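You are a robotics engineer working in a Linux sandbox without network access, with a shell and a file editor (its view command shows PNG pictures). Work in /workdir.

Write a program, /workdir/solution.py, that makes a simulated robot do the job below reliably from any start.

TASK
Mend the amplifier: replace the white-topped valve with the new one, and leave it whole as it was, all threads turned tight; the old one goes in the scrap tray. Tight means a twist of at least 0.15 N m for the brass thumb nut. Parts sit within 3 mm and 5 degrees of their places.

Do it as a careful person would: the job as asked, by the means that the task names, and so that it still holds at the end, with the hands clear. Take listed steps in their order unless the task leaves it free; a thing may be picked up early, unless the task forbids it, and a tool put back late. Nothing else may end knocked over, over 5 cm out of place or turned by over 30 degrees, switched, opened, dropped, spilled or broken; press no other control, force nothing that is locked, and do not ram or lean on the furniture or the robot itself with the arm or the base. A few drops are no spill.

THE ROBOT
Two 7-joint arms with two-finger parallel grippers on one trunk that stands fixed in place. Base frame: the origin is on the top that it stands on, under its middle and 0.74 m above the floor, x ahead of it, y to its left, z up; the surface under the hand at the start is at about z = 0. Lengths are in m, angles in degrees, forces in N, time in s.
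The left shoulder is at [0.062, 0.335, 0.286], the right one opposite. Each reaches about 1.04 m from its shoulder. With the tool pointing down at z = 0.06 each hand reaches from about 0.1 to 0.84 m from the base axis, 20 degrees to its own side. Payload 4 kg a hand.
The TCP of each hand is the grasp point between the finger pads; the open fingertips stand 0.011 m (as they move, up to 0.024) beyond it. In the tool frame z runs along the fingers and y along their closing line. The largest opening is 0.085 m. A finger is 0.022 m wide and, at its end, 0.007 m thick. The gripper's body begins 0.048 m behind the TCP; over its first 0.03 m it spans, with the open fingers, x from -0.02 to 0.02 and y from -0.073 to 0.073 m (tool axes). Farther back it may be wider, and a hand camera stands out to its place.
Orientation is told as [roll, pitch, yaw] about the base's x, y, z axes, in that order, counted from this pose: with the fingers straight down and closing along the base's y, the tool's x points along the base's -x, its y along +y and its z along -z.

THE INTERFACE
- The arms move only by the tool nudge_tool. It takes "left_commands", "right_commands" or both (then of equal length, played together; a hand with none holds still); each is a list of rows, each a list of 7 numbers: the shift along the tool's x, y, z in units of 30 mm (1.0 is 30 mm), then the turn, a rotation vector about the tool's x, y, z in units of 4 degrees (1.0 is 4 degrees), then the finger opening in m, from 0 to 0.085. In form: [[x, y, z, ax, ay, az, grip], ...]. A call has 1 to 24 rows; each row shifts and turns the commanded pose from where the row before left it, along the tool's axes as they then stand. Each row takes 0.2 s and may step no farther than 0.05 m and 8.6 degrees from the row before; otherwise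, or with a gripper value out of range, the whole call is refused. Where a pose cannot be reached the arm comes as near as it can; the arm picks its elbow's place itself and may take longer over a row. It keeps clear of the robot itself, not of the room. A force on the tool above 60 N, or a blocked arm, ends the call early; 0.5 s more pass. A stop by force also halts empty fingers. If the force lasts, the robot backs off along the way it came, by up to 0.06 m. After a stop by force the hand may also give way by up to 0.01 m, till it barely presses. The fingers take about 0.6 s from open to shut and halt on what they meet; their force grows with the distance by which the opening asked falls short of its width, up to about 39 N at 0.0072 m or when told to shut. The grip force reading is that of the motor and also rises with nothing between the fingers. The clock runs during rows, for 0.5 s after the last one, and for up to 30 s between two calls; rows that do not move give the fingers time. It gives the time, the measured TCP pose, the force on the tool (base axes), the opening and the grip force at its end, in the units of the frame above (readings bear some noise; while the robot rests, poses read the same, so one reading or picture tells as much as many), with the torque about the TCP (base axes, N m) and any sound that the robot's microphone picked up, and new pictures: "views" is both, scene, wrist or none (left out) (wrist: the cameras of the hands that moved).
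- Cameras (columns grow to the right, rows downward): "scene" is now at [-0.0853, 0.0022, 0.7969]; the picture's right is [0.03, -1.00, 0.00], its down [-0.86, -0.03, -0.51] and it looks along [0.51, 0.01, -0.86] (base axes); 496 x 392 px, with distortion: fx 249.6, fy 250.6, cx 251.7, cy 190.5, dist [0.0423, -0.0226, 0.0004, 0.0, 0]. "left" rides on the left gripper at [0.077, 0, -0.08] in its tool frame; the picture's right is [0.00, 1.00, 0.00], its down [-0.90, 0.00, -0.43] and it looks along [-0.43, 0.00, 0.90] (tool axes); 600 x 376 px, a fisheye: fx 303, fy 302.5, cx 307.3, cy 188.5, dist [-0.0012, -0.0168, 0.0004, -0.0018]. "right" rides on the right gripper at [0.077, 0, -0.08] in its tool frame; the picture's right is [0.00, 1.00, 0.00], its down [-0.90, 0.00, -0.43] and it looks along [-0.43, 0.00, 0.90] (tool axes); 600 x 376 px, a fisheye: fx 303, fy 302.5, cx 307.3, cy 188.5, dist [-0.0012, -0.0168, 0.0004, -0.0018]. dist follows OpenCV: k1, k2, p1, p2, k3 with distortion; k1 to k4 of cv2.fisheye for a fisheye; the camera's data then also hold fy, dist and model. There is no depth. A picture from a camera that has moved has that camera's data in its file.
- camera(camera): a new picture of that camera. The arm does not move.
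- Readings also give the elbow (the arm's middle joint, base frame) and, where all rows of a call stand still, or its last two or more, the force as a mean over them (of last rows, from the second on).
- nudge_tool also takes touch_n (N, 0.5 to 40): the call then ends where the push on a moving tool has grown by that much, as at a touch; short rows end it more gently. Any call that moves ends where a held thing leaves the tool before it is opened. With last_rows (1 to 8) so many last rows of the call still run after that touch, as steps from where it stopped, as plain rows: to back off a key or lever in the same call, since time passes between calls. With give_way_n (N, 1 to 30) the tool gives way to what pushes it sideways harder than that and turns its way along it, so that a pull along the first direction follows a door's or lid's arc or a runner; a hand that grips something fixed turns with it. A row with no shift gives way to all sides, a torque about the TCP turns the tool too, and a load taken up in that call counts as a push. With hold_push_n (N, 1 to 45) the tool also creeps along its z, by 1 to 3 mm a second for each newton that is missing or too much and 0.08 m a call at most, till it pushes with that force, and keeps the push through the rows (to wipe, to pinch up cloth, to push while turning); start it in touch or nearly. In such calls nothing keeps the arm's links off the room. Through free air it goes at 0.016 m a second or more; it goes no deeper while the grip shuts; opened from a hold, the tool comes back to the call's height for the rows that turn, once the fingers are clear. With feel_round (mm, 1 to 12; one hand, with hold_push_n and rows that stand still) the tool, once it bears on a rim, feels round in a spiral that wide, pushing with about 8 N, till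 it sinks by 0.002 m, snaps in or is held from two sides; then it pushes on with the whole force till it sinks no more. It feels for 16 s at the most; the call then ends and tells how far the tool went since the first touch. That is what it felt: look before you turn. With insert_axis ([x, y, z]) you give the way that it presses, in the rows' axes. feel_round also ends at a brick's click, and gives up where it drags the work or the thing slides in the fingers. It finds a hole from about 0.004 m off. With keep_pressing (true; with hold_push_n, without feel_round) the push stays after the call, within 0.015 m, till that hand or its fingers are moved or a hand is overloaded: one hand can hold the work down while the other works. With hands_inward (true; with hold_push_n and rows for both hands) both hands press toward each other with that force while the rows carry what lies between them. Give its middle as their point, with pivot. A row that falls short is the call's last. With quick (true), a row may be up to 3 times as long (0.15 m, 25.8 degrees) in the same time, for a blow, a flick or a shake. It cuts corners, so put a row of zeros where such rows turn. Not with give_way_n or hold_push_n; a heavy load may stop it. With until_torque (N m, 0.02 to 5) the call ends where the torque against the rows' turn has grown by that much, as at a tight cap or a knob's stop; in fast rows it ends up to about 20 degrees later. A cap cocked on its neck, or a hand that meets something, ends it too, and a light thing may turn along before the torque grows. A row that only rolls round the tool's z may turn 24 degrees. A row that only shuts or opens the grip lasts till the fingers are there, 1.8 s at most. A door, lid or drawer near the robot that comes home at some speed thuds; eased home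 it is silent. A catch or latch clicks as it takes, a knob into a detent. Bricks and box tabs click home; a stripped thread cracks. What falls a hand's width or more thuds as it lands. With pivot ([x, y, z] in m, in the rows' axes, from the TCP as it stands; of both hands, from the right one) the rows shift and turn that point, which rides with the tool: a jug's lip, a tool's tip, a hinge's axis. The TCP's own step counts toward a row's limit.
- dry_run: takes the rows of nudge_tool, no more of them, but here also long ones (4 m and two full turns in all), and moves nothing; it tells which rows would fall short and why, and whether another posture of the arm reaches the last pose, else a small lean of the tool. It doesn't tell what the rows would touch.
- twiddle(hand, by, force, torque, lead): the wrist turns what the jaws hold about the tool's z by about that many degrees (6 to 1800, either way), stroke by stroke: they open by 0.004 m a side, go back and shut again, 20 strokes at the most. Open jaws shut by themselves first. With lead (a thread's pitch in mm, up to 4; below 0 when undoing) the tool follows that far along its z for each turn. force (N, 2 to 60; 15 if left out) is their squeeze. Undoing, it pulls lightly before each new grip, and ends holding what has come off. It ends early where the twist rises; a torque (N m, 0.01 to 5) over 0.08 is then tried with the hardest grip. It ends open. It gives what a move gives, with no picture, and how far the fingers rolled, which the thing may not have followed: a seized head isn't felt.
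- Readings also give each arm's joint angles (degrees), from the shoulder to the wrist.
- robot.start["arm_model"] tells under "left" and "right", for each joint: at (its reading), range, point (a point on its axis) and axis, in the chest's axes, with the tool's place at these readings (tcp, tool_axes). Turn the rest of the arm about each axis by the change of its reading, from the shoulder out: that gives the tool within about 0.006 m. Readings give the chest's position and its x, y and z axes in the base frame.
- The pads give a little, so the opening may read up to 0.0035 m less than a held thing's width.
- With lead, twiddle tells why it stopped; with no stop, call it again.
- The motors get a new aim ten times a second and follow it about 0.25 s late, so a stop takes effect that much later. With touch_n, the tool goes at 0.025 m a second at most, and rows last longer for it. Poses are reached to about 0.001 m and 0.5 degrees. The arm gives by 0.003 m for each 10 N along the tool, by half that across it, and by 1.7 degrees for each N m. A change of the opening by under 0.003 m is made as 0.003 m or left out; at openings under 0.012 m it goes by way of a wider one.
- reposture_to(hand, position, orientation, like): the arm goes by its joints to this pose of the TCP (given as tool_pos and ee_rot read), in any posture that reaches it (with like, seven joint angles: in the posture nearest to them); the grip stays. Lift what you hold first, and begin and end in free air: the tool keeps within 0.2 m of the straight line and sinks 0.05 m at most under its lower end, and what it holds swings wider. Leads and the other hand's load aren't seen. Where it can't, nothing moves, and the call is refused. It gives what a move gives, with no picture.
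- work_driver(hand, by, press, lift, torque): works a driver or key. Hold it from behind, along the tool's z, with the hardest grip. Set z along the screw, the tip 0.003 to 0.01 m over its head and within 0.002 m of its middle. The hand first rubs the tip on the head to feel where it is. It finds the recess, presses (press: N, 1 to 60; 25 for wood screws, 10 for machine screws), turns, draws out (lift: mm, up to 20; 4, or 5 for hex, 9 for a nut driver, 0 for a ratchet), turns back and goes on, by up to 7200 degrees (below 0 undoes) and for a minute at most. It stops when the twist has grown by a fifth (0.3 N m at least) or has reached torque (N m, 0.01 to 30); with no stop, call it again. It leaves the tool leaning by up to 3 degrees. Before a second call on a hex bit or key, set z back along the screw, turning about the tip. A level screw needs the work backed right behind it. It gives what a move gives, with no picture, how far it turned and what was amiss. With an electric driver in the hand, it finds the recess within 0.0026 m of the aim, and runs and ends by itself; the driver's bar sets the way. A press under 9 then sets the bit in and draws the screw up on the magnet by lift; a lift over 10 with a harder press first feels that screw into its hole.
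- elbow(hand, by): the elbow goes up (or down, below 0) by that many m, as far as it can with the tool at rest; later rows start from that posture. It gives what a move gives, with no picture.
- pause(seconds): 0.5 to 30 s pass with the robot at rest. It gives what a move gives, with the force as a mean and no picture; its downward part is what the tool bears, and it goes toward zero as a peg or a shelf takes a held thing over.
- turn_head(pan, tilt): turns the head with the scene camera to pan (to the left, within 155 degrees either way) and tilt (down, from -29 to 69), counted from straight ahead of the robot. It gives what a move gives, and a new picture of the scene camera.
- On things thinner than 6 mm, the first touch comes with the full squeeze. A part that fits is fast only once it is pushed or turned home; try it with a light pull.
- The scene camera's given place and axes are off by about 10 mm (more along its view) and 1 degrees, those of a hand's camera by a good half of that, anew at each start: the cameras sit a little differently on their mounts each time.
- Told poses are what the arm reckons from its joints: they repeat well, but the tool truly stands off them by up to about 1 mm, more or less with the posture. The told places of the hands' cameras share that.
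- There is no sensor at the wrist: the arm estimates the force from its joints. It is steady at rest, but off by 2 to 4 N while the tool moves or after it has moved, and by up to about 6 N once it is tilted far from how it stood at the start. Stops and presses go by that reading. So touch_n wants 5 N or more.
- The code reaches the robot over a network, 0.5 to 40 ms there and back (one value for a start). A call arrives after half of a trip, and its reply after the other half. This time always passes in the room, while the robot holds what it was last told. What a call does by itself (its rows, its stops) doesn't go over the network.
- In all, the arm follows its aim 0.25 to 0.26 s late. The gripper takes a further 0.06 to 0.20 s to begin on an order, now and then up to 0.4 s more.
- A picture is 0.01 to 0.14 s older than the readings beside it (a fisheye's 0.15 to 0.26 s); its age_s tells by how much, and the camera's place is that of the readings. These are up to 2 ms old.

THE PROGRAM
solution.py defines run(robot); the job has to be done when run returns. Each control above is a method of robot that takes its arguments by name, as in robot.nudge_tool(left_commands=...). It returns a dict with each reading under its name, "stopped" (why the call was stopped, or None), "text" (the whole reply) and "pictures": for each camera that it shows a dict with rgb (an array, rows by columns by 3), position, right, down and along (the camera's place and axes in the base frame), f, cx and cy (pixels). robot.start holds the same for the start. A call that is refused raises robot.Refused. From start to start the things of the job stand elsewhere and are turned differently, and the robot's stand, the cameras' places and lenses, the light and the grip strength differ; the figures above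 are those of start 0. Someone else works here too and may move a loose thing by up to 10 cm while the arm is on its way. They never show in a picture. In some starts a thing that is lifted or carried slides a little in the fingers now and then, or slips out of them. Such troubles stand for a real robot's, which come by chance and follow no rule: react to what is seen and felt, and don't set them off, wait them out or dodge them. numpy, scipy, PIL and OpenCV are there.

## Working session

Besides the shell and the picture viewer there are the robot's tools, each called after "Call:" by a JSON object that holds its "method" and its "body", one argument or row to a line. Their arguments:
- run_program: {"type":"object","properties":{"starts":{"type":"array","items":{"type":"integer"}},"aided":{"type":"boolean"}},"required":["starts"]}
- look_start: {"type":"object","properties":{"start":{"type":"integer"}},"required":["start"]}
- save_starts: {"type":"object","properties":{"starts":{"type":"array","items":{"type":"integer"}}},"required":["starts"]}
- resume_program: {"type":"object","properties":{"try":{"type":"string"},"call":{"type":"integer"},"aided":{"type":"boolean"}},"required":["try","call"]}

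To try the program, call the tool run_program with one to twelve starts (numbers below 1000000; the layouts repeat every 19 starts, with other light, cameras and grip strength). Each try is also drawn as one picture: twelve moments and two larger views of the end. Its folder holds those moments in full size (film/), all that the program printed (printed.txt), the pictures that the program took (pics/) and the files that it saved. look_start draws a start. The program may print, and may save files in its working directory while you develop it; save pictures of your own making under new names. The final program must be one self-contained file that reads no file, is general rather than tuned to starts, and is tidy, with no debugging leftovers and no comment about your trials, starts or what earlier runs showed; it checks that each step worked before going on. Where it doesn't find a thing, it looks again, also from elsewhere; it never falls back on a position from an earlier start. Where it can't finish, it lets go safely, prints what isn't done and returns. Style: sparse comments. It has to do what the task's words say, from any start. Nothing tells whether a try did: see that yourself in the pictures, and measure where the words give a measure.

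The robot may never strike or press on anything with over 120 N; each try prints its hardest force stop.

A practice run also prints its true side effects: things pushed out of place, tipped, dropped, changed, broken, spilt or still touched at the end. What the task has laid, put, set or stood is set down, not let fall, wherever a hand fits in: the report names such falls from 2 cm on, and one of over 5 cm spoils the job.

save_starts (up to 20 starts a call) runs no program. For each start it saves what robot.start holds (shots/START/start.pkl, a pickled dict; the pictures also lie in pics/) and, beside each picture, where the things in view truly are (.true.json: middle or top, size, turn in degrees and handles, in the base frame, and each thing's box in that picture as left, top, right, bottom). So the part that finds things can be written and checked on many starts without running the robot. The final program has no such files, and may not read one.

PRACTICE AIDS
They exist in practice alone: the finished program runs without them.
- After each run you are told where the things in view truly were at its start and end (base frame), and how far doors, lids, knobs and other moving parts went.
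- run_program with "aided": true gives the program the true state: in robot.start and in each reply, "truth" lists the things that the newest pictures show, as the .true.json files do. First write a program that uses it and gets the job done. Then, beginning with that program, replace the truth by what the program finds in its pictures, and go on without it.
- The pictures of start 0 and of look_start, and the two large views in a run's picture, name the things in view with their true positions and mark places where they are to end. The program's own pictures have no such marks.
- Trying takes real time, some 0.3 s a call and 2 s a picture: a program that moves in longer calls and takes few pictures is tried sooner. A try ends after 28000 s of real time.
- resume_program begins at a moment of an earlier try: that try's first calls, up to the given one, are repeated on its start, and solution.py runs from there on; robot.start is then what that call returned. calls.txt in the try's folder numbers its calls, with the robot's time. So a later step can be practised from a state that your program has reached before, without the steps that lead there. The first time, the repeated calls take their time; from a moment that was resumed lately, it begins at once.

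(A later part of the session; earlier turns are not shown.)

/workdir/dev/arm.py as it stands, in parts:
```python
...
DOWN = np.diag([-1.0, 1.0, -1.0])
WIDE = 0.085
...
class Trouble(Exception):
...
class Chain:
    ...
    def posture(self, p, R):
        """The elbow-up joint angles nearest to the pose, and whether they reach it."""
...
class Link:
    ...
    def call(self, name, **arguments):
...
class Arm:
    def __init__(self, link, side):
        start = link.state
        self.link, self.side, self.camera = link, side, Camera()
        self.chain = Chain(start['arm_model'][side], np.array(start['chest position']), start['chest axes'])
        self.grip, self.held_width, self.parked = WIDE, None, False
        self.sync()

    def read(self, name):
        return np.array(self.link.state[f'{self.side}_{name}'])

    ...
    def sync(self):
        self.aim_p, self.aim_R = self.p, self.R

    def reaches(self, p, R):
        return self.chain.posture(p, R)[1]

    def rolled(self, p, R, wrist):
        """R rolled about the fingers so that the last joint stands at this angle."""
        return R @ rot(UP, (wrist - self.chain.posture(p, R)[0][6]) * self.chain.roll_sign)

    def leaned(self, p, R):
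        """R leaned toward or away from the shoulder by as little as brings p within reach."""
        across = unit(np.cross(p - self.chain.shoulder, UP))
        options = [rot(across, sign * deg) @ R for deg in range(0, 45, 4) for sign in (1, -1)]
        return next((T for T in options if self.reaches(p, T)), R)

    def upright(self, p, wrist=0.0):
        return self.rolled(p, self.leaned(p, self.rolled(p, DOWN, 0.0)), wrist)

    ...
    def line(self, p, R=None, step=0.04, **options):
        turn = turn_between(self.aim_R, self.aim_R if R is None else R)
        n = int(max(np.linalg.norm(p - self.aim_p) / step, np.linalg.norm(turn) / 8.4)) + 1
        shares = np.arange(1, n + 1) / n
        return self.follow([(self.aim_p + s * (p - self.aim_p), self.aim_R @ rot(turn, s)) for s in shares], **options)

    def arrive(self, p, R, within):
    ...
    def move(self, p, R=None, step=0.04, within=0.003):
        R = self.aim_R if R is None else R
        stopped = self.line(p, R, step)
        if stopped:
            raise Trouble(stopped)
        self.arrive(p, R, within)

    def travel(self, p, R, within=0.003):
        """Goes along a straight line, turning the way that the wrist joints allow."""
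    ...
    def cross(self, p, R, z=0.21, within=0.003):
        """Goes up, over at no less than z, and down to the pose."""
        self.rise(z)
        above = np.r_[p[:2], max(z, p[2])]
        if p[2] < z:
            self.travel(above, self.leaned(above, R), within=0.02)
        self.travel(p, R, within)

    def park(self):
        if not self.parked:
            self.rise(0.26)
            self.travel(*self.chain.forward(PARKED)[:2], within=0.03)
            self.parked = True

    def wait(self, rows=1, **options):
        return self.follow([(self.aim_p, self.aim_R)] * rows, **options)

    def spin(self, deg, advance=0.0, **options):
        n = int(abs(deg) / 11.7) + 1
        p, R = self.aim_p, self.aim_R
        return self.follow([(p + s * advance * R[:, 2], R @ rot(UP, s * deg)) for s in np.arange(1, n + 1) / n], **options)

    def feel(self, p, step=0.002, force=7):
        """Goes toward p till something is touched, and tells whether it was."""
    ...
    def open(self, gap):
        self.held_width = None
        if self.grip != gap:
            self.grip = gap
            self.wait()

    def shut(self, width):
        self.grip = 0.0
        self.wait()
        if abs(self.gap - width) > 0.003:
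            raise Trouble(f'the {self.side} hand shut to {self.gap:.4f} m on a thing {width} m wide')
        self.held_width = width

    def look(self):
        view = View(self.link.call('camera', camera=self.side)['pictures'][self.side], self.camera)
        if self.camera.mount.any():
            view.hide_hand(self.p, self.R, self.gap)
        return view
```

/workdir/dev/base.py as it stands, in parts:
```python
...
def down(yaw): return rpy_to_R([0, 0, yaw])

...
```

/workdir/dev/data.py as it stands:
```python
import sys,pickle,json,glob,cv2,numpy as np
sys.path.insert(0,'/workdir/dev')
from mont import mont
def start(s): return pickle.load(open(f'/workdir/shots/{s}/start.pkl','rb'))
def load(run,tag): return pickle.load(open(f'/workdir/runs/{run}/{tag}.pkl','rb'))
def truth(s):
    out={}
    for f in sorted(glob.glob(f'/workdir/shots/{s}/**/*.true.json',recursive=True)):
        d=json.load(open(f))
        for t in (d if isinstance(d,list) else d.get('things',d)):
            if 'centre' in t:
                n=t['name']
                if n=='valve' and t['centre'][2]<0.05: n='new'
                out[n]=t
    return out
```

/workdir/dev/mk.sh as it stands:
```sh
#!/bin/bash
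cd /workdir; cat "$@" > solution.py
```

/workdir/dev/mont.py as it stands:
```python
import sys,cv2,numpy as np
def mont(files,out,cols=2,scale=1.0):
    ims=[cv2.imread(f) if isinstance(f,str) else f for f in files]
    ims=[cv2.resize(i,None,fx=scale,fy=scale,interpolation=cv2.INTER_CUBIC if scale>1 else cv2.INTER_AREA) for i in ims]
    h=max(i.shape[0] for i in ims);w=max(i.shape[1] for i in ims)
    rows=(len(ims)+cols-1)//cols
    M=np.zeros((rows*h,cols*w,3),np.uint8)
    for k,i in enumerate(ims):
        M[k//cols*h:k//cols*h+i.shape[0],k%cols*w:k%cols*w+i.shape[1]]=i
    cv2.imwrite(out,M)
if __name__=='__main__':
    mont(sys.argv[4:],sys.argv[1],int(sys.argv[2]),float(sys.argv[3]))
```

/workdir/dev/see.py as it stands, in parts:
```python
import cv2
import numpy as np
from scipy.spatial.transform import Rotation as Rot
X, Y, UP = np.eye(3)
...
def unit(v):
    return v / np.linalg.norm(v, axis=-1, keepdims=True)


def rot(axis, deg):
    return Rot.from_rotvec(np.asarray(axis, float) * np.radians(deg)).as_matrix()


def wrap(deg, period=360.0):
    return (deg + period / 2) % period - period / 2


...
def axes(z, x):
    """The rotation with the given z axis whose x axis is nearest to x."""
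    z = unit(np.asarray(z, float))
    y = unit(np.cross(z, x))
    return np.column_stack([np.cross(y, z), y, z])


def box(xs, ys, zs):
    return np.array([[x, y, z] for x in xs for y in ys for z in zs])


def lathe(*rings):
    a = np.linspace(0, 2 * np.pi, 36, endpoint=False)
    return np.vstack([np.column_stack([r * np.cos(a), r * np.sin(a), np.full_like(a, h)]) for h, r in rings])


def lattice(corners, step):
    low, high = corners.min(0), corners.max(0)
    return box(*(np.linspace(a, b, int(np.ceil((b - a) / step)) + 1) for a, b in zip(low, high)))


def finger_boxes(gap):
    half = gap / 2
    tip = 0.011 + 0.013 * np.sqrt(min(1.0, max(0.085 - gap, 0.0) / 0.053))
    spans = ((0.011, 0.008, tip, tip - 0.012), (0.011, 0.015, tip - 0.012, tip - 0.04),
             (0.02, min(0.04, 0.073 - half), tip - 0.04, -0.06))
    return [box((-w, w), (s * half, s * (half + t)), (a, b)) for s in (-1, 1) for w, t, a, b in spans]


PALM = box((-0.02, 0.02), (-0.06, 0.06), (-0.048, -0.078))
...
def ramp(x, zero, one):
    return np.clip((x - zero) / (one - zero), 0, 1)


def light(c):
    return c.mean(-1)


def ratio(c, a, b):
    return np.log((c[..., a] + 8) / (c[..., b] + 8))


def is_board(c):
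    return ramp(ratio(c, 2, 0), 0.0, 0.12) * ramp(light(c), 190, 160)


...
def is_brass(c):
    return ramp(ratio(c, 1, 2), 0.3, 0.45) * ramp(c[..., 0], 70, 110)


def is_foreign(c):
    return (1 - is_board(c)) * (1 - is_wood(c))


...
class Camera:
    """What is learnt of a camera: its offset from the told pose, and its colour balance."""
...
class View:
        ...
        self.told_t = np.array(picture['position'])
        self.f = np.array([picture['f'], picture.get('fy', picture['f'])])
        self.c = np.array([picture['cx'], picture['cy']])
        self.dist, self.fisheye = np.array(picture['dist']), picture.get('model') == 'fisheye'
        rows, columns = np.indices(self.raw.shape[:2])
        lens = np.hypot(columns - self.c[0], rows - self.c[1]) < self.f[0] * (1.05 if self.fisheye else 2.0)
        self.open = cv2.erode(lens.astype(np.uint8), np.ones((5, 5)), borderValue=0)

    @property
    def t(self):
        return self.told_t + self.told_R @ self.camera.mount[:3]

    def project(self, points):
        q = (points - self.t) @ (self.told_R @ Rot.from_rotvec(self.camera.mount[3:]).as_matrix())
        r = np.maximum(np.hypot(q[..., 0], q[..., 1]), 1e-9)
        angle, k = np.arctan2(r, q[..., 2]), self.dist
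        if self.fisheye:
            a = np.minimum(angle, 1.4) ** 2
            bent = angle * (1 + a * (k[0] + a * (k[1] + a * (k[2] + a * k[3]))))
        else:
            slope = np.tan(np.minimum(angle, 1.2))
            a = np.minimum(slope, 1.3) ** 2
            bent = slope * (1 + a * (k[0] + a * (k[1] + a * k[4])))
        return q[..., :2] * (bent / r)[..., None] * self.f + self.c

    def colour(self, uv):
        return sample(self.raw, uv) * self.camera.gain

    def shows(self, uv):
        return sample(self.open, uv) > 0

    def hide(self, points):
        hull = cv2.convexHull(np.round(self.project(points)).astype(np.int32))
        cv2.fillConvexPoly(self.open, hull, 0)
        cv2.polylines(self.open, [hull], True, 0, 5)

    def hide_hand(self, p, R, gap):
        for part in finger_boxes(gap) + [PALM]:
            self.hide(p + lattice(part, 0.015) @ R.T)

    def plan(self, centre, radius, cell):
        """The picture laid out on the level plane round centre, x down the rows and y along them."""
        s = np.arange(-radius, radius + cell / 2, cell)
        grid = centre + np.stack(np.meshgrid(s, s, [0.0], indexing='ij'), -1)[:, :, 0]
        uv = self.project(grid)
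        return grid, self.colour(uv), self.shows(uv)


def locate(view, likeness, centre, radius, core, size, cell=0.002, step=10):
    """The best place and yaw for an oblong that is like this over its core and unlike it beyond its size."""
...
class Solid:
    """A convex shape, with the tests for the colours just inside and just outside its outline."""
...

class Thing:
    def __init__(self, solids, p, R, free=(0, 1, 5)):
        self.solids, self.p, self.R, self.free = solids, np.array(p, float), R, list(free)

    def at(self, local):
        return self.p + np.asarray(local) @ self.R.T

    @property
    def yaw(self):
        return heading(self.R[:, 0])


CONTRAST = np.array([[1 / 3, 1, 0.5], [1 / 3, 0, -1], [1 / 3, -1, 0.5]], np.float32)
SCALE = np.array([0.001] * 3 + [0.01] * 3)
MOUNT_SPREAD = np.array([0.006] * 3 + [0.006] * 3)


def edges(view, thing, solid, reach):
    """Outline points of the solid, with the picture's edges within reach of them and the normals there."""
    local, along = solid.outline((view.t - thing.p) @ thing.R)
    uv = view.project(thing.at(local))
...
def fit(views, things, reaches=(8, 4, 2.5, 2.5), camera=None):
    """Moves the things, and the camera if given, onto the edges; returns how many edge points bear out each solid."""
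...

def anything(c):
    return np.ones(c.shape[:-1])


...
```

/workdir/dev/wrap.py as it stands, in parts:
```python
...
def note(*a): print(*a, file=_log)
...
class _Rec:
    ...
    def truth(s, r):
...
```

```bash
cd /workdir; python3 - <<'EOF'
s=open('dev/see.py').read()
s=s.replace('''class Thing:
    def __init__(self, solids, p, R, free=(0, 1, 5)):
        self.solids, self.p, self.R, self.free = solids, np.array(p, float), R, list(free)

    def at(self, local):
        return self.p + np.asarray(local) @ self.R.T
''','''class Thing:
    """A pose, with solids to see it by, boxes to keep clear of, and the ways in which a fit may move it."""

    def __init__(self, solids, p, R, free=(0, 1, 5), bulk=()):
        self.solids, self.p, self.R, self.free, self.bulk = solids, np.array(p, float), R, list(free), bulk

    def at(self, local):
        return self.p + np.asarray(local) @ self.R.T

    def carried(self, p, R):
        return Thing(self.solids, p + R @ self.p, R @ self.R, self.free, self.bulk)

    def relative(self, p, R):
        return self.carried(-p @ R, R.T)

    def distance(self, points):
        local = (points - self.p) @ self.R
        out = np.array([np.maximum(b.min(0) - local, local - b.max(0)) for b in self.bulk])
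        return (np.linalg.norm(np.maximum(out, 0), axis=-1) + np.minimum(out.max(-1), 0)).min(0)
''')
a=s.index("def anything"); 
s=s[:a]+'''# ---------------------------------------------------------------- the things of the job

def is_ground(c):
    return 1 - is_foreign(c)


def is_lit(c):
    return ramp(light(c), 60, 80)


BOARD_TOP, CHASSIS_TOP, CAGE_TOP, STUD_TOP, TRAY_FLOOR, TRAY_RIM = 0.009, 0.065, 0.145, 0.159, 0.013, 0.033
NUT_WIDTH, NUT_HEIGHT, NUT_PITCH, NUT_TURNS = 0.0252, 0.013, 0.0008, 6.0
CAGE_WIDTH, CAGE_HEIGHT = 0.05, 0.08
BASE_WIDTH, GLASS_WIDTH, VALVE_LENGTH, VALVE_SEAT, SOCKET_SPACING = 0.032, 0.0287, 0.083, 0.055, 0.068

BOARD = Solid(box((-0.13, 0.13), (-0.28, 0.28), (0, BOARD_TOP)), is_board, is_wood, 0.012)
CHASSIS = Solid(box((-0.0408, 0.1092), (-0.115, 0.115), (0.02, CHASSIS_TOP)), is_red, is_board, 0.006)
NUT = Solid(lathe((0, 0.0126), (NUT_HEIGHT, 0.0126)), is_brass, lambda c: 1 - is_brass(c), 0.002, 40)
CAGE = Solid(box((-0.025, 0.025), (-0.059, 0.059), (0, CAGE_HEIGHT)), is_dark, is_ground, 0.003, 10)
TRAY = Solid(box((-0.0425, 0.0425), (-0.06, 0.06), (TRAY_RIM,)), is_foreign, is_ground, 0.004, 25)
DOME = [(0.0687 + 0.0143 * np.sin(a), 0.0143 * np.cos(a)) for a in np.linspace(0, 1.5, 6)]
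BASE = Solid(lathe((0.014, 0.016), (0.034, 0.016)), is_dark, is_ground, 0.0015, 8)
GLASS = Solid(lathe((0.034, 0.0143), *DOME), lambda c: 1 - is_board(c), is_ground, 0.003, 8)
RAISED_BASE = Solid(BASE.vertices, lambda c: 1 - is_lit(c), is_lit, 0.001, 20)
SPIGOT = Solid(lathe((0, 0.003), (0.002, 0.004), (0.014, 0.004)), lambda c: 1 - is_lit(c), is_lit, 0.001, 20)


def new_board(p, yaw):
    return Thing([BOARD], np.r_[p[:2], 0], rot(UP, yaw), bulk=[BOARD.vertices])


def new_amplifier(p, yaw):
    """Its origin is under the stud and its x axis points away from the knobs."""
    return Thing([CHASSIS], np.r_[p[:2], 0], rot(UP, yaw),
                 bulk=[box((-0.053, 0.11), (-0.115, 0.115), (0, CHASSIS_TOP)),
                       box((-0.025, 0.025), (-0.059, 0.059), (0, STUD_TOP)),
                       box((0.035, 0.108), (-0.11, 0.11), (0, 0.135))])


def new_nut(p):
    return Thing([NUT], p, np.eye(3), (0, 1), [NUT.vertices])


def new_cage(p, yaw):
    return Thing([CAGE], p, rot(UP, yaw), bulk=[CAGE.vertices])


def new_tray(p, yaw):
    return Thing([TRAY], np.r_[p[:2], 0], rot(UP, yaw), bulk=[box((-0.0425, 0.0425), (-0.06, 0.06), (0, TRAY_RIM))])


def new_valve(p, R):
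    """Its origin is the spigot's tip, its z axis points to the dome and its x axis to the key, once that is known."""
    return Thing([BASE, GLASS], p, R, range(6), [box((-0.016, 0.016), (-0.016, 0.016), (0, VALVE_LENGTH))])


def balance(camera, views, board):
    """Sets the camera's gain from the colours on the two sides of the board's edge."""
    marks = [(v, *edges(v, board, BOARD, 2.5)[1:]) for v in views]
    inner, outer = (np.median(np.vstack([v.colour(uv + k * n) for v, uv, n in marks]), 0) for k in (-6, 6))
    camera.gain = camera.gain * (np.array([115, 114, 103]) / np.sqrt(inner * outer)).astype(np.float32)


def spot_board(view):
    def is_bluish(c):
        return ramp(ratio(c, 2, 0), -0.2, -0.05) * ramp(light(c), 150, 120)

    score, p, yaw = locate(view, is_bluish, np.array([0.35, 0, BOARD_TOP]), 0.45, (0.26, 0.56), (0.26, 0.56), 0.006, 4)
    return new_board(p, yaw) if score > 0.3 else None


def spot_amplifier(view, near, yaw):
    centre = np.r_[near[:2], CHASSIS_TOP]
    score, p, found = locate(view, is_red, centre, 0.16, (0.15, 0.23), (0.154, 0.234), 0.003, 3)
    yaw += wrap(found - yaw, 180)
    return new_amplifier(p - rot(UP, yaw) @ X * 0.034, yaw) if score > 0.15 else None


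def spot_nut(view, near):
    score, p, _ = locate(view, is_brass, np.r_[near[:2], 0.018], 0.2, (0.016, 0.016), (0.036, 0.036), step=45)
    return new_nut(np.r_[p[:2], BOARD_TOP]) if score > 0.55 else None


def spot_cage(view, near):
    score, p, yaw = locate(view, is_dark, np.r_[near[:2], 0.05], 0.2, (0.045, 0.11), (0.095, 0.16), 0.003, 6)
    return new_cage(np.r_[p[:2], BOARD_TOP], yaw) if score > 0.55 else None


def spot_tray(view, near):
    def is_metal(c):
        return is_foreign(c) * is_lit(c)

    score, p, yaw = locate(view, is_metal, np.r_[near[:2], 0.027], 0.25, (0.08, 0.115), (0.09, 0.125), 0.003, 5)
    return new_tray(p, yaw) if score > 0.45 else None


def spot_valve(view, near):
    score, p, yaw = locate(view, is_dark, np.r_[near[:2], 0.021], 0.22, (0.064, 0.016), (0.095, 0.04))
    if score < 0.6:
        return None
    options = []
    for axis in (rot(UP, yaw) @ X, rot(UP, yaw) @ -X):
        valve = new_valve(p - 0.046 * axis, axes(axis, UP))
        valve.free = [0, 1, 5]
        support = fit([view], [valve], (8, 5, 3, 2.5))
        valve.free = list(range(6))
        options.append((support[BASE], valve))
    return max(options, key=lambda option: option[0])[1]


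def stripe_angle(views, valve):
    """Where the white stripe that marks the key runs, in degrees from the valve's x axis; None if it is not seen."""
    angles = np.arange(0, 360, 2)
    normals = np.array([rot(UP, a) @ X for a in angles])
    points = valve.at(0.016 * normals[:, None] + np.linspace(0.018, 0.031, 8)[:, None] * UP)
    best = 25, None
    for view in views:
        uv = view.project(points)
        level = np.percentile(light(view.colour(uv)), 30, axis=1)
        level = (np.roll(level, 1) + level + np.roll(level, -1)) / 3
        facing = np.sum(normals @ valve.R.T * unit(view.t - points[:, 0]), 1)
        ridge = level - np.maximum(np.roll(level, 7), np.roll(level, -7))
        ridge *= (facing > 0.2) * (view.shows(uv).mean(1) > 0.7) * np.sqrt(np.abs(facing))
        if ridge.max() > best[0]:
            around = np.arange(-5, 6)
            weight = np.maximum(ridge[(np.argmax(ridge) + around) % len(angles)] - ridge.max() / 2, 0)
            best = ridge.max(), angles[np.argmax(ridge)] + 2 * (weight @ around) / weight.sum()
    return best[1]
'''
s=s.replace('''    def hide_hand(self''','''    def seen_from(self, p, R, camera):
        """The same picture told in the frame (p, R), with another camera's unknowns."""
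        view = copy.copy(self)
        view.told_t, view.told_R, view.camera = (self.t - p) @ R, R.T @ self.R, camera
        return view

    def hide_hand(self''')
s=s.replace('''    def project(self, points):
        q = (points - self.t) @ (self.told_R @ Rot.from_rotvec(self.camera.mount[3:]).as_matrix())''','''    @property
    def R(self):
        return self.told_R @ Rot.from_rotvec(self.camera.mount[3:]).as_matrix()

    def project(self, points):
        q = (points - self.t) @ self.R''')
s=s.replace("import cv2\n","import copy\n\nimport cv2\n",1)
s=s.replace('''    def hide_hand(self''','''    def without(self, things):
        view = copy.copy(self)
        view.open = self.open.copy()
        for thing in things:
            for part in thing.bulk:
                view.hide(thing.at(lattice(part, 0.04)))
        return view

    def hide_hand(self''')
open('dev/see.py','w').write(s)
EOF
cat > dev/job.py <<'EOF'


# ---------------------------------------------------------------- the job

HAND = np.vstack([lattice(part, 0.015) for part in (
    PALM, box((-0.04, 0.04), (-0.04, 0.04), (-0.078, -0.35)), box((0.04, 0.1), (-0.025, 0.025), (-0.062, -0.2)))])
BASE_GRIP, GLASS_GRIP, GRIP_DEPTH = 0.024, 0.0664, 0.013
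NUT_GRIP, CAGE_GRIP = 0.0265, 0.0815
MEETING = np.array([0.33, 0.0, 0.25])


def hand_points(*gaps):
    return np.vstack([lattice(part, 0.006) for gap in gaps for part in finger_boxes(gap)] + [HAND])


def clearance(points, things):
    return min(thing.distance(points).min() for thing in things)


def pointing_down(yaw):
    return rot(UP, yaw) @ DOWN


def require(condition, complaint):
    if not condition:
        raise Trouble(complaint)


class Job:
    def __init__(self, robot):
        self.link = Link(robot)
        self.left, self.right = Arm(self.link, 'left'), Arm(self.link, 'right')
        self.board = self.amp = None
        self.loose = {}

    def other(self, arm):
        return self.right if arm is self.left else self.left

    def use(self, arm):
        self.other(arm).park()
        return arm

    def obstacles(self, but=None):
        """What stands on the bench, the robot's own posts and the leaflet behind the board."""
        post = box((-0.04, 0.04), (-0.04, 0.04), (0, 0.34))
        feet = [np.zeros(3)] + [arm.chain.point[0] * [1, 1, 0] for arm in (self.left, self.right)]
        fixed = [Thing([], foot, rot(UP, yaw), bulk=[post]) for foot in feet for yaw in (0, 45)]
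        fixed.append(Thing([], self.board.at([-0.064, -0.2, 0]), self.board.R,
                           bulk=[box((-0.022, 0.022), (-0.022, 0.022), (0, 0.025))]))
        fixed.append(Thing([], self.board.at([0.145, 0, 0]), self.board.R @ rot(Y, 25),
                           bulk=[box((0, 0.02), (-0.26, 0.26), (0, 0.3))]))
        return fixed + [self.amp] + [thing for name, thing in self.loose.items() if name != but]

    # ---- looking

    def survey(self):
        picture = self.link.state['pictures']['scene']
        for pan in (None, 0, 30, -30):
            if pan is not None:
                picture = self.link.call('turn_head', pan=pan, tilt=62)['pictures']['scene']
            self.board = spot_board(View(picture, Camera()))
            if self.board:
                break
        require(self.board, 'the parts board was not found')
        for arm in (self.left, self.right):
            back = np.array([min(arm.p[0], 0.3), np.sign(arm.chain.shoulder[1]) * max(abs(arm.p[1]), 0.15), 0.34])
            arm.move(back, within=0.02)
        self.calibrate(self.use(self.right))
        views = self.calibrate(self.use(self.left))
        for name, spot in (('tray', spot_tray), ('new valve', spot_valve)):
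            for view, end in itertools.product(views, (0.2, -0.2)):
                found = spot(view.without(self.obstacles()), self.board.at([0, end, 0]))
                if found:
                    self.loose[name] = found
                    break

    def calibrate(self, arm):
        """Finds how the hand's camera really sits by fitting the board, the chassis and the nut from all round."""
        p = self.board.at([-0.02, 0, 0.28])
        arm.cross(p, arm.upright(p))
        views = [arm.look()]
        self.amp = spot_amplifier(views[0], self.board.p, self.board.yaw)
        require(self.amp, 'the amplifier was not found')
        for wrist, offset in ((132, [0, 0, 0.22]), (44, [0, 0.05, 0.28]), (-44, [0, 0, 0.22]), (-132, [0, -0.05, 0.28])):
            p = self.amp.at(offset)
            arm.travel(p, arm.upright(p, wrist))
            views.append(arm.look())
        fit(views, [self.board, self.amp], (30, 20, 10, 5), arm.camera)
        balance(arm.camera, views, self.board)
        nut = new_nut(self.amp.at([0, 0, CAGE_TOP]))
        support = fit(views, [self.board, self.amp, nut], camera=arm.camera)
        require(support[BOARD] > 120 and support[CHASSIS] > 120 and support[NUT] > 30, 'the camera could not be checked')
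        self.nut_on_stud = nut
        for view, pose in zip(views, arm.poses_seen[-len(views):]):
            view.hide_hand(*pose)
        return views

    def sight_amplifier(self, arm, p, R):
        """Looks at the amplifier from the pose, given in its frame, and follows it if it has been moved."""
        for _ in range(4):
            before = self.amp.p
            arm.cross(self.amp.at(p), self.amp.R @ R, z=min(p[2], 0.26))
            view = arm.look()
            if fit([view], [self.amp])[CHASSIS] < 25:
                self.amp = spot_amplifier(view, before, self.amp.yaw) or self.amp
                if fit([view], [self.amp], (12, 8, 4, 2.5))[CHASSIS] < 25:
                    p = np.add(p, 0.03 * UP)
                    continue
            if np.linalg.norm(self.amp.p - before) < 0.015:
                return view
        raise Trouble('the amplifier was not found')

    def search(self, arm, name, spot):
        """Finds a loose thing from above, where it was last or else anywhere round the board."""
        places = [self.board.at([x, y, 0]) for y in (-0.2, 0.2, -0.33, 0.33, 0) for x in (-0.08, 0.05)]
        if name in self.loose:
            places.insert(0, self.loose[name].p)
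        for place in places:
            for _ in range(3):
                view = self.look_down(arm, place)
                found = spot(view.without(self.obstacles(name)), place)
                if found is None:
                    break
                self.loose[name] = found
                if np.linalg.norm((found.p - place)[:2]) < 0.06:
                    return view, found
                place = found.p
        raise Trouble(f'the {name} was not found')

    def look_down(self, arm, place, z=0.21, wrist=0.0):
        p = np.r_[place[:2], z]
        out = (p - arm.chain.shoulder) * [1, 1, 0]
        p += unit(out) * (np.clip(np.linalg.norm(out), 0.24, 0.62) - np.linalg.norm(out))
        arm.cross(p, arm.upright(p, wrist), within=0.02)
        return arm.look()

    def free_spot(self, arm, size, tool_z, ends):
        """The place on the bare board with most room for something of this size."""
        for end in ends:
            centre = self.board.at([0.05, end * 0.2, BOARD_TOP])
            grid, colours, shown = self.look_down(arm, centre, 0.24).plan(centre, 0.2, 0.004)
            bare = cv2.medianBlur(((is_board(colours) > 0.5) & shown).astype(np.uint8), 5)
            room = cv2.distanceTransform(bare, cv2.DIST_L2, 3) * 0.004
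            footprint = lattice(box((-size[0] / 2, size[0] / 2), (-size[1] / 2, size[1] / 2), (0,)), 0.012) @ self.board.R.T
            options = []
            for p in grid[20:-20:2, 20:-20:2].reshape(-1, 3):
                cells = np.round((p + footprint - grid[0, 0]) / 0.004).astype(int)
                options.append((room[cells[:, 0], cells[:, 1]].min(), tuple(p)))
            for margin, p in sorted(options, reverse=True):
                p, at = np.array(p), np.r_[p[:2], tool_z]
                if margin > 0.008 and arm.reaches(at, arm.rolled(at, DOWN, 0)) and self.amp.distance(at[None]) > 0.06:
                    return p
        raise Trouble('no room was found on the board')

    # ---- the nut and the cage

    def over_stud(self, arm, z, wrist):
        p = self.amp.at([0, 0, z])
        return p, arm.rolled(p, DOWN, wrist)

    def unscrew_nut(self):
        arm = self.use(self.left)
        stroke = 264 * arm.chain.roll_sign
        view = self.sight_amplifier(arm, [0, 0, 0.21], self.amp.R.T @ self.over_stud(arm, 0.21, stroke / 2)[1])
        nut = new_nut(self.amp.at([0, 0, CAGE_TOP]))
        require(fit([view], [nut])[NUT] > 8, 'the nut is not on the stud')
        arm.open(0.038)
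        p, R = self.over_stud(arm, CAGE_TOP + NUT_GRIP, stroke / 2)
        require(not arm.feel(p, 0.005), 'the fingers met something beside the nut')
        rise = NUT_PITCH * 264 / 360
        for done in range(1, 14):
            arm.arrive(p, R, 0.0008)
            arm.shut(NUT_WIDTH)
            if done * 264 < 360 * NUT_TURNS:
                arm.spin(-264, -rise)
                p = p + rise * UP
            else:
                arm.line(arm.aim_p + 0.001 * UP)
                arm.spin(-264, -rise)
                if not arm.feel(arm.aim_p + 0.008 * UP, 0.001):
                    break
            arm.open(0.038)
            arm.spin(264)
        else:
            raise Trouble('the nut did not come off')
        arm.move(arm.aim_p + 0.02 * UP, step=0.006)
        self.loose['nut'] = self.set_down(arm, new_nut(self.free_spot(arm, (0.05, 0.05), 0.035, (-1, 1))), NUT_GRIP, None)

    def set_down(self, arm, thing, grip_height, R, z=0.21):
        p = thing.at([0, 0, grip_height])
        R = arm.rolled(p, DOWN, 0) if R is None else R
        arm.cross(p + 0.04 * UP, R, z)
        if not arm.feel(p + 0.006 * UP, 0.005):
            arm.feel(p - 0.015 * UP, 0.0015)
        require(abs(arm.p[2] - p[2]) < 0.012, 'something is in the way on the board')
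        arm.open(arm.held_width + 0.014)
        arm.move(arm.aim_p + 0.05 * UP, step=0.02)
        return thing

    def across(self, arm, thing, p):
        """The upright hand that closes along the thing's x axis, the way round that is easier on the wrist."""
        return min((pointing_down(thing.yaw + yaw) for yaw in (90, -90)), key=lambda R: abs(arm.chain.posture(p, R)[0][6]))

    def lift_cage_off(self):
        arm = self.use(self.left)
        place = new_cage(self.free_spot(arm, (CAGE_WIDTH, 0.118), 0.09, (1, -1)), self.board.yaw)
        R = self.across(arm, self.amp, self.amp.at([0, 0, CAGE_TOP]))
        self.cage_grip = self.amp.R.T @ R
        self.sight_amplifier(arm, [0, 0, 0.21], self.cage_grip)
        arm.open(0.068)
        p, R = self.amp.at([0, 0, CHASSIS_TOP + CAGE_GRIP]), self.amp.R @ self.cage_grip
        arm.move(p + 0.045 * UP, R, within=0.001)
        require(not arm.feel(p, 0.005), 'the fingers met something beside the cage')
        arm.shut(CAGE_WIDTH)
        arm.move(p + 0.02 * UP, step=0.005)
        arm.move(p + 0.11 * UP, step=0.012)
        self.loose['cage'] = self.set_down(arm, place, CAGE_GRIP, place.R @ self.cage_grip, 0.255)

    def pick_up(self, arm, name, spot, grasp, width):
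        """Takes a loose thing, looking at it again from close by before the hand goes down."""
        view, thing = self.search(arm, name, spot)
        fit([view], [thing], (12, 8, 4, 2.5))
        for _ in range(3):
            p, R = grasp(thing)
            arm.cross(p - 0.065 * R[:, 2], R)
            close, before = arm.look(), thing.p
            support = fit([close], [thing], (12, 8, 4, 2.5))
            if sum(support.values()) > 15 and np.linalg.norm(thing.p - before) < 0.008:
                break
            view, thing = self.search(arm, name, spot)
            fit([view], [thing], (12, 8, 4, 2.5))
        fit([view, close], [thing])
        p, R = grasp(thing)
        arm.open(width + 0.016)
        arm.move(p - 0.04 * R[:, 2], R, within=0.001)
        require(not arm.feel(p, 0.005), f'the fingers met something beside the {name}')
        arm.shut(width)
        del self.loose[name]
        return thing.relative(arm.p, arm.R)

    def refit_cage(self):
        arm = self.use(self.left)
        yaw = self.loose['cage'].yaw

        def grasp(cage):
            return cage.at([0, 0, CAGE_GRIP]), rot(UP, yaw + wrap(cage.yaw - yaw, 180)) @ self.cage_grip

        self.sight_amplifier(arm, [0, 0, 0.22], self.cage_grip)
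        self.pick_up(arm, 'cage', spot_cage, grasp, CAGE_WIDTH)
        self.sight_amplifier(arm, [0, 0, 0.255], self.cage_grip)
        p, R = self.amp.at([0, 0, CHASSIS_TOP + CAGE_GRIP]), self.amp.R @ self.cage_grip
        arm.move(p + 0.1 * UP, R, within=0.001)
        require(not arm.feel(p + 0.02 * UP, 0.005), 'the cage does not go over the valves')
        arm.arrive(p + 0.02 * UP, R, 0.0006)
        arm.feel(p - 0.006 * UP)
        if arm.p[2] > p[2] + 0.003:
            arm.wait(2, hold_push_n=10, feel_round=4)
            arm.feel(np.r_[arm.p[:2], p[2] - 0.006])
        require(arm.p[2] < p[2] + 0.002, 'the cage does not sit down')
        arm.open(0.068)
        arm.move(arm.aim_p + 0.06 * UP, step=0.012)

    def refit_nut(self):
        arm = self.use(self.left)
        stroke = 264 * arm.chain.roll_sign

        def grasp(nut):
            p = nut.at([0, 0, NUT_GRIP])
            return p, arm.rolled(p, DOWN, 0)

        self.pick_up(arm, 'nut', spot_nut, grasp, NUT_WIDTH)
        self.sight_amplifier(arm, [0, 0, 0.21], self.amp.R.T @ self.over_stud(arm, 0.21, -stroke / 2)[1])
        started = CAGE_TOP + NUT_TURNS * NUT_PITCH + NUT_GRIP
        p, R = self.over_stud(arm, started, -stroke / 2)
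        arm.move(p + 0.013 * UP, R, step=0.01, within=0.0006)
        arm.feel(p - 0.005 * UP, 0.0015, 6)
        if arm.p[2] > started + 0.004:
            arm.wait(2, hold_push_n=6, feel_round=4)
        require(arm.p[2] < started + 0.003, 'the nut does not go onto the stud')
        p[2] = arm.p[2]
        arm.spin(264, hold_push_n=4)
        rise = NUT_PITCH * 264 / 360
        for done in range(1, 7):
            arm.open(0.038)
            arm.spin(-264)
            arm.arrive(p - done * rise * UP, R, 0.0008)
            arm.shut(NUT_WIDTH)
            arm.spin(264, rise)
        arm.open(0.038)
        arm.spin(-132)
        arm.arrive(p - 7 * rise * UP, arm.rolled(p, DOWN, 0), 0.0008)
        for _ in range(4):
            reply = self.link.call('twiddle', hand=arm.side, by=540, force=30, torque=0.28, lead=1000 * NUT_PITCH)
            arm.sync()
            if 'rose' in (reply['stopped'] or '') and abs(reply['fingers rolled']) < 15:
                break
        else:
            raise Trouble('the nut did not come tight')
        arm.grip = None
        arm.open(0.04)
        arm.move(arm.aim_p + 0.05 * UP, step=0.012)

    # ---- the valves

    def meeting(self, top):
        """The valve where the hands pass it, its x axis toward the hand that has its base."""
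        toward_top = np.sign(top.chain.shoulder[1]) * Y
        R = axes(UP + 0.36 * toward_top, -toward_top)
        return new_valve(MEETING - BASE_GRIP * R[:, 2], R)

    def base_grasp(self, valve):
        R = axes(-valve.R[:, 0], -valve.R[:, 2])
        return valve.at([0, 0, BASE_GRIP]) - GRIP_DEPTH * R[:, 2], R

    def inspect(self, top, held):
        """Shows the valve in the top hand to the other hand's camera from three sides; returns how it sits."""
        viewer, valve = self.other(top), self.meeting(top)
        p, R = self.base_grasp(valve)
        viewer.cross(p - 0.07 * R[:, 2], R, 0.26)
        camera, views = Camera(), []
        camera.gain = viewer.camera.gain
        p = valve.at([0, 0, GLASS_GRIP + 0.04])
        side = 1 if top.q[6] > 0 else -1
        for wrist in (115 * side, 0, -115 * side):
            top.travel(p, top.rolled(p, axes(-valve.R[:, 2], X), wrist))
            views.append(viewer.look().seen_from(top.p, top.R, camera))
        held.solids = [RAISED_BASE, SPIGOT]
        support = fit(views, [held], (20, 12, 6, 3, 2.5), camera)
        require(support[RAISED_BASE] > 60, 'the valve in the hand was not seen well')
        key = stripe_angle(views, held)
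        if key is not None:
            held.R = held.R @ rot(UP, key)
        return key is not None

    def pass_down(self, top, held, receiver):
        """The other hand takes the valve by its base."""
        valve = self.meeting(top)
        top.travel(valve.at([0, 0, GLASS_GRIP]), top.rolled(valve.p, axes(-valve.R[:, 2], X), top.q[6]))
        actual = held.carried(top.p, top.R)
        p, R = self.base_grasp(new_valve(actual.p, axes(actual.R[:, 2], valve.R[:, 0])))
        receiver.open(0.052)
        receiver.move(p - 0.05 * R[:, 2], R)
        require(not receiver.feel(p, 0.005), 'the hands met')
        receiver.shut(BASE_WIDTH)
        top.open(0.052)
        top.move(top.aim_p - 0.06 * top.aim_R[:, 2], step=0.015)
        return actual.relative(receiver.p, receiver.R)

    def pull_old_valve(self):
        arm = self.use(self.left)
        grip = self.amp.R.T @ self.across(arm, self.amp, self.amp.at([0, 0, 0.12]))
        view = self.sight_amplifier(arm, [0, 0, 0.22], grip)
        dome = lathe((0.072, 0.008), (0.076, 0.006), (0.08, 0.003)) + VALVE_SEAT * UP
        levels = {y: np.median(light(view.colour(view.project(self.amp.at(dome + y * Y)))))
                  for y in (-SOCKET_SPACING / 2, SOCKET_SPACING / 2)}
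        self.socket = max(levels, key=levels.get) * Y
        require(max(levels.values()) > 1.5 * min(levels.values()), 'neither valve has a white top')
        valve = new_valve(self.amp.at(self.socket + VALVE_SEAT * UP), self.amp.R @ rot(UP, 180))
        p, R = valve.at([0, 0, GLASS_GRIP]), self.amp.R @ grip
        arm.open(0.044)
        arm.move(p + 0.065 * UP, R, within=0.001)
        require(not arm.feel(p, 0.005), 'the fingers met something beside the old valve')
        arm.shut(GLASS_WIDTH)
        held = valve.relative(arm.p, arm.R)
        arm.move(p + 0.02 * UP, step=0.003)
        arm.move(p + 0.12 * UP, step=0.015)
        return arm, held

    def scrap_old_valve(self):
        self.use(self.right)
        view, tray = self.search(self.right, 'tray', spot_tray)
        fit([view], [tray], (8, 5, 3))
        top, held = self.pull_old_valve()
        arm = self.other(top)
        p = self.meeting(top).at([0, 0, GLASS_GRIP + 0.04])
        top.cross(p, top.rolled(p, axes(-self.meeting(top).R[:, 2], X), 100), 0.26)
        self.inspect(top, held)
        held = self.pass_down(top, held, arm)
        top.park()
        options = []
        for sign in (1, -1):
            axis = sign * tray.R[:, 1]
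            R = axes(axis, UP) @ axes(held.R[:, 2], -UP).T
            p = tray.at([0, 0, TRAY_FLOOR + 0.016]) - R @ held.at([0, 0, VALVE_LENGTH / 2])
            if arm.reaches(p, R):
                options.append((abs(arm.chain.posture(p, R)[0][6]), p, R))
        require(options, 'the tray is out of reach')
        _, p, R = min(options, key=lambda option: option[0])
        arm.cross(p + 0.05 * UP, R)
        if not arm.feel(p + 0.005 * UP, 0.005):
            arm.feel(p - 0.004 * UP, 0.0015)
        require(arm.p[2] < p[2] + 0.005, 'the old valve does not go down into the tray')
        arm.open(0.042)
        arm.move(arm.aim_p + 0.06 * UP, step=0.012)

    def lying_grasp(self, valve, arms):
        """The best way for one of the arms to take the lying valve by its base, with the camera over the pins."""
        axis, points = valve.R[:, 2], hand_points(BASE_WIDTH, BASE_WIDTH + 0.012)
        obstacles = self.obstacles('new valve')
        straight = axes(axis, UP)
        straight = axes(-straight[:, 0], -axis)
        options = []
        for arm, roll, pitch, depth in itertools.product(arms, range(-24, 25, 6), range(-30, 16, 6), (0.013, 0.016, 0.019)):
            R = straight @ rot(X, roll) @ rot(Y, pitch)
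            p = valve.at([0, 0, BASE_GRIP]) - depth * R[:, 2]
            hand = p + points @ R.T
            cost = (abs(roll) + 0.7 * abs(pitch)) / 30 + 100 * (depth - 0.013)
            if min(hand[:, 2].min(), clearance(hand, [self.board])) > 0 and arm.reaches(p, R):
                room = min(clearance(hand[hand[:, 2] < 0.06], obstacles) / 0.004, clearance(hand[hand[:, 2] >= 0.06], obstacles) / 0.012)
                if room > 0:
                    options.append((cost + 3 * max(0, 1 - room), arm, p, R))
        require(options, 'no way was found to take the new valve')
        return min(options, key=lambda option: option[0])[1:]

    def take_new_valve(self):
        arm = self.use(self.left)
        view, valve = self.search(arm, 'new valve', spot_valve)
        views = [view, self.look_down(arm, valve.at([0, 0, 0.04]), 0.19, 100)]
        fit(views, [valve], (10, 6, 3, 2.5))
        arm, p, R = self.lying_grasp(valve, [arm])
        arm.cross(p - 0.07 * R[:, 2], arm.leaned(p - 0.07 * R[:, 2], R), within=0.01)
        views.append(arm.look())
        fit(views, [valve], (6, 3, 2.5))
        arm, p, R = self.lying_grasp(valve, [arm])
        arm.open(BASE_WIDTH + 0.012)
        arm.move(p - 0.04 * R[:, 2], R, within=0.001)
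        require(not arm.feel(p, 0.004), 'the fingers met something beside the new valve')
        arm.shut(BASE_WIDTH)
        del self.loose['new valve']
        held = valve.relative(arm.p, arm.R)
        arm.move(p - 0.05 * R[:, 2], step=0.015, within=0.01)
        return arm, held

    def pass_up(self, giver, held, key):
        """The other hand takes the valve by its glass, closing along the key."""
        top = self.other(giver)
        valve = self.meeting(top)
        R = valve.R @ axes(held.R[:, 2], -UP).T
        giver.cross(valve.p - R @ held.p, R, 0.24)
        actual = held.carried(giver.p, giver.R)
        p = actual.at([0, 0, GLASS_GRIP])
        R = top.rolled(p, axes(-actual.R[:, 2], X), 0)
        top.open(0.056)
        top.cross(p - 0.06 * R[:, 2], R, 0.3)
        top.look(), giver.look()
        require(not top.feel(p, 0.005), 'the hands met')
        top.shut(GLASS_WIDTH)
        giver.open(0.056)
        giver.move(giver.aim_p - 0.07 * giver.aim_R[:, 2], step=0.015)
        return top, actual.relative(top.p, top.R)
EOF
sed -i 's/^import copy$/import copy\nimport itertools/' dev/see.py
python3 - <<'EOF'
s=open('/workdir/dev/arm.py').read()
s=s.replace("""        if self.camera.mount.any():
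""","""        self.poses_seen.append((self.p, self.R, self.gap))
        if self.camera.mount.any():
""").replace("self.grip, self.held_width, self.parked = WIDE, None, False","self.grip, self.held_width, self.parked, self.poses_seen = WIDE, None, False, []")
open('/workdir/dev/arm.py','w').write(s)
EOF
cat > dev/x1.py <<'EOF'

def run(robot): pass
def experiment(robot):
    j = Job(robot)
    j.survey()
    note('board', j.board.p, j.board.yaw, 'amp', j.amp.p, j.amp.yaw, {k: (t.p, t.yaw) for k, t in j.loose.items()})
    arm, held = j.take_new_valve()
    note('held', held.p, held.R[:, 2])
    top, held = j.pass_up(arm, held, None)
    note('held', held.p, held.R[:, 2])
    ok = j.inspect(top, held)
    note('held', held.p, held.R[:, 2], held.yaw, ok)
EOF
dev/mk.sh dev/see.py dev/arm.py dev/job.py dev/x1.py dev/wrap.py
cat > dev/t5.py <<'EOF'
from data import *
from see import *
import time
for s in range(38):
    t=time.time()
    b=spot_board(View(start(s)['pictures']['scene'],Camera()))
    print(s,None if b is None else (((b.p-truth(s)['blue parts board']['centre'])[:2]*1000).round(),round(b.yaw)),round(time.time()-t,2),end='; ')
EOF
python3 dev/t5.py
```

```text
0 (array([-4., -5.]), -2) 0.19; Traceback (most recent call last):
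  File "/workdir/dev/t5.py", line 7, in <module>
    print(s,None if b is None else (((b.p-truth(s)['blue parts board']['centre'])[:2]*1000).round(),round(b.yaw)),round(time.time()-t,2),end='; ')
                                          ~~~~~~~~^^^^^^^^^^^^^^^^^^^^
KeyError: 'blue parts board'
```

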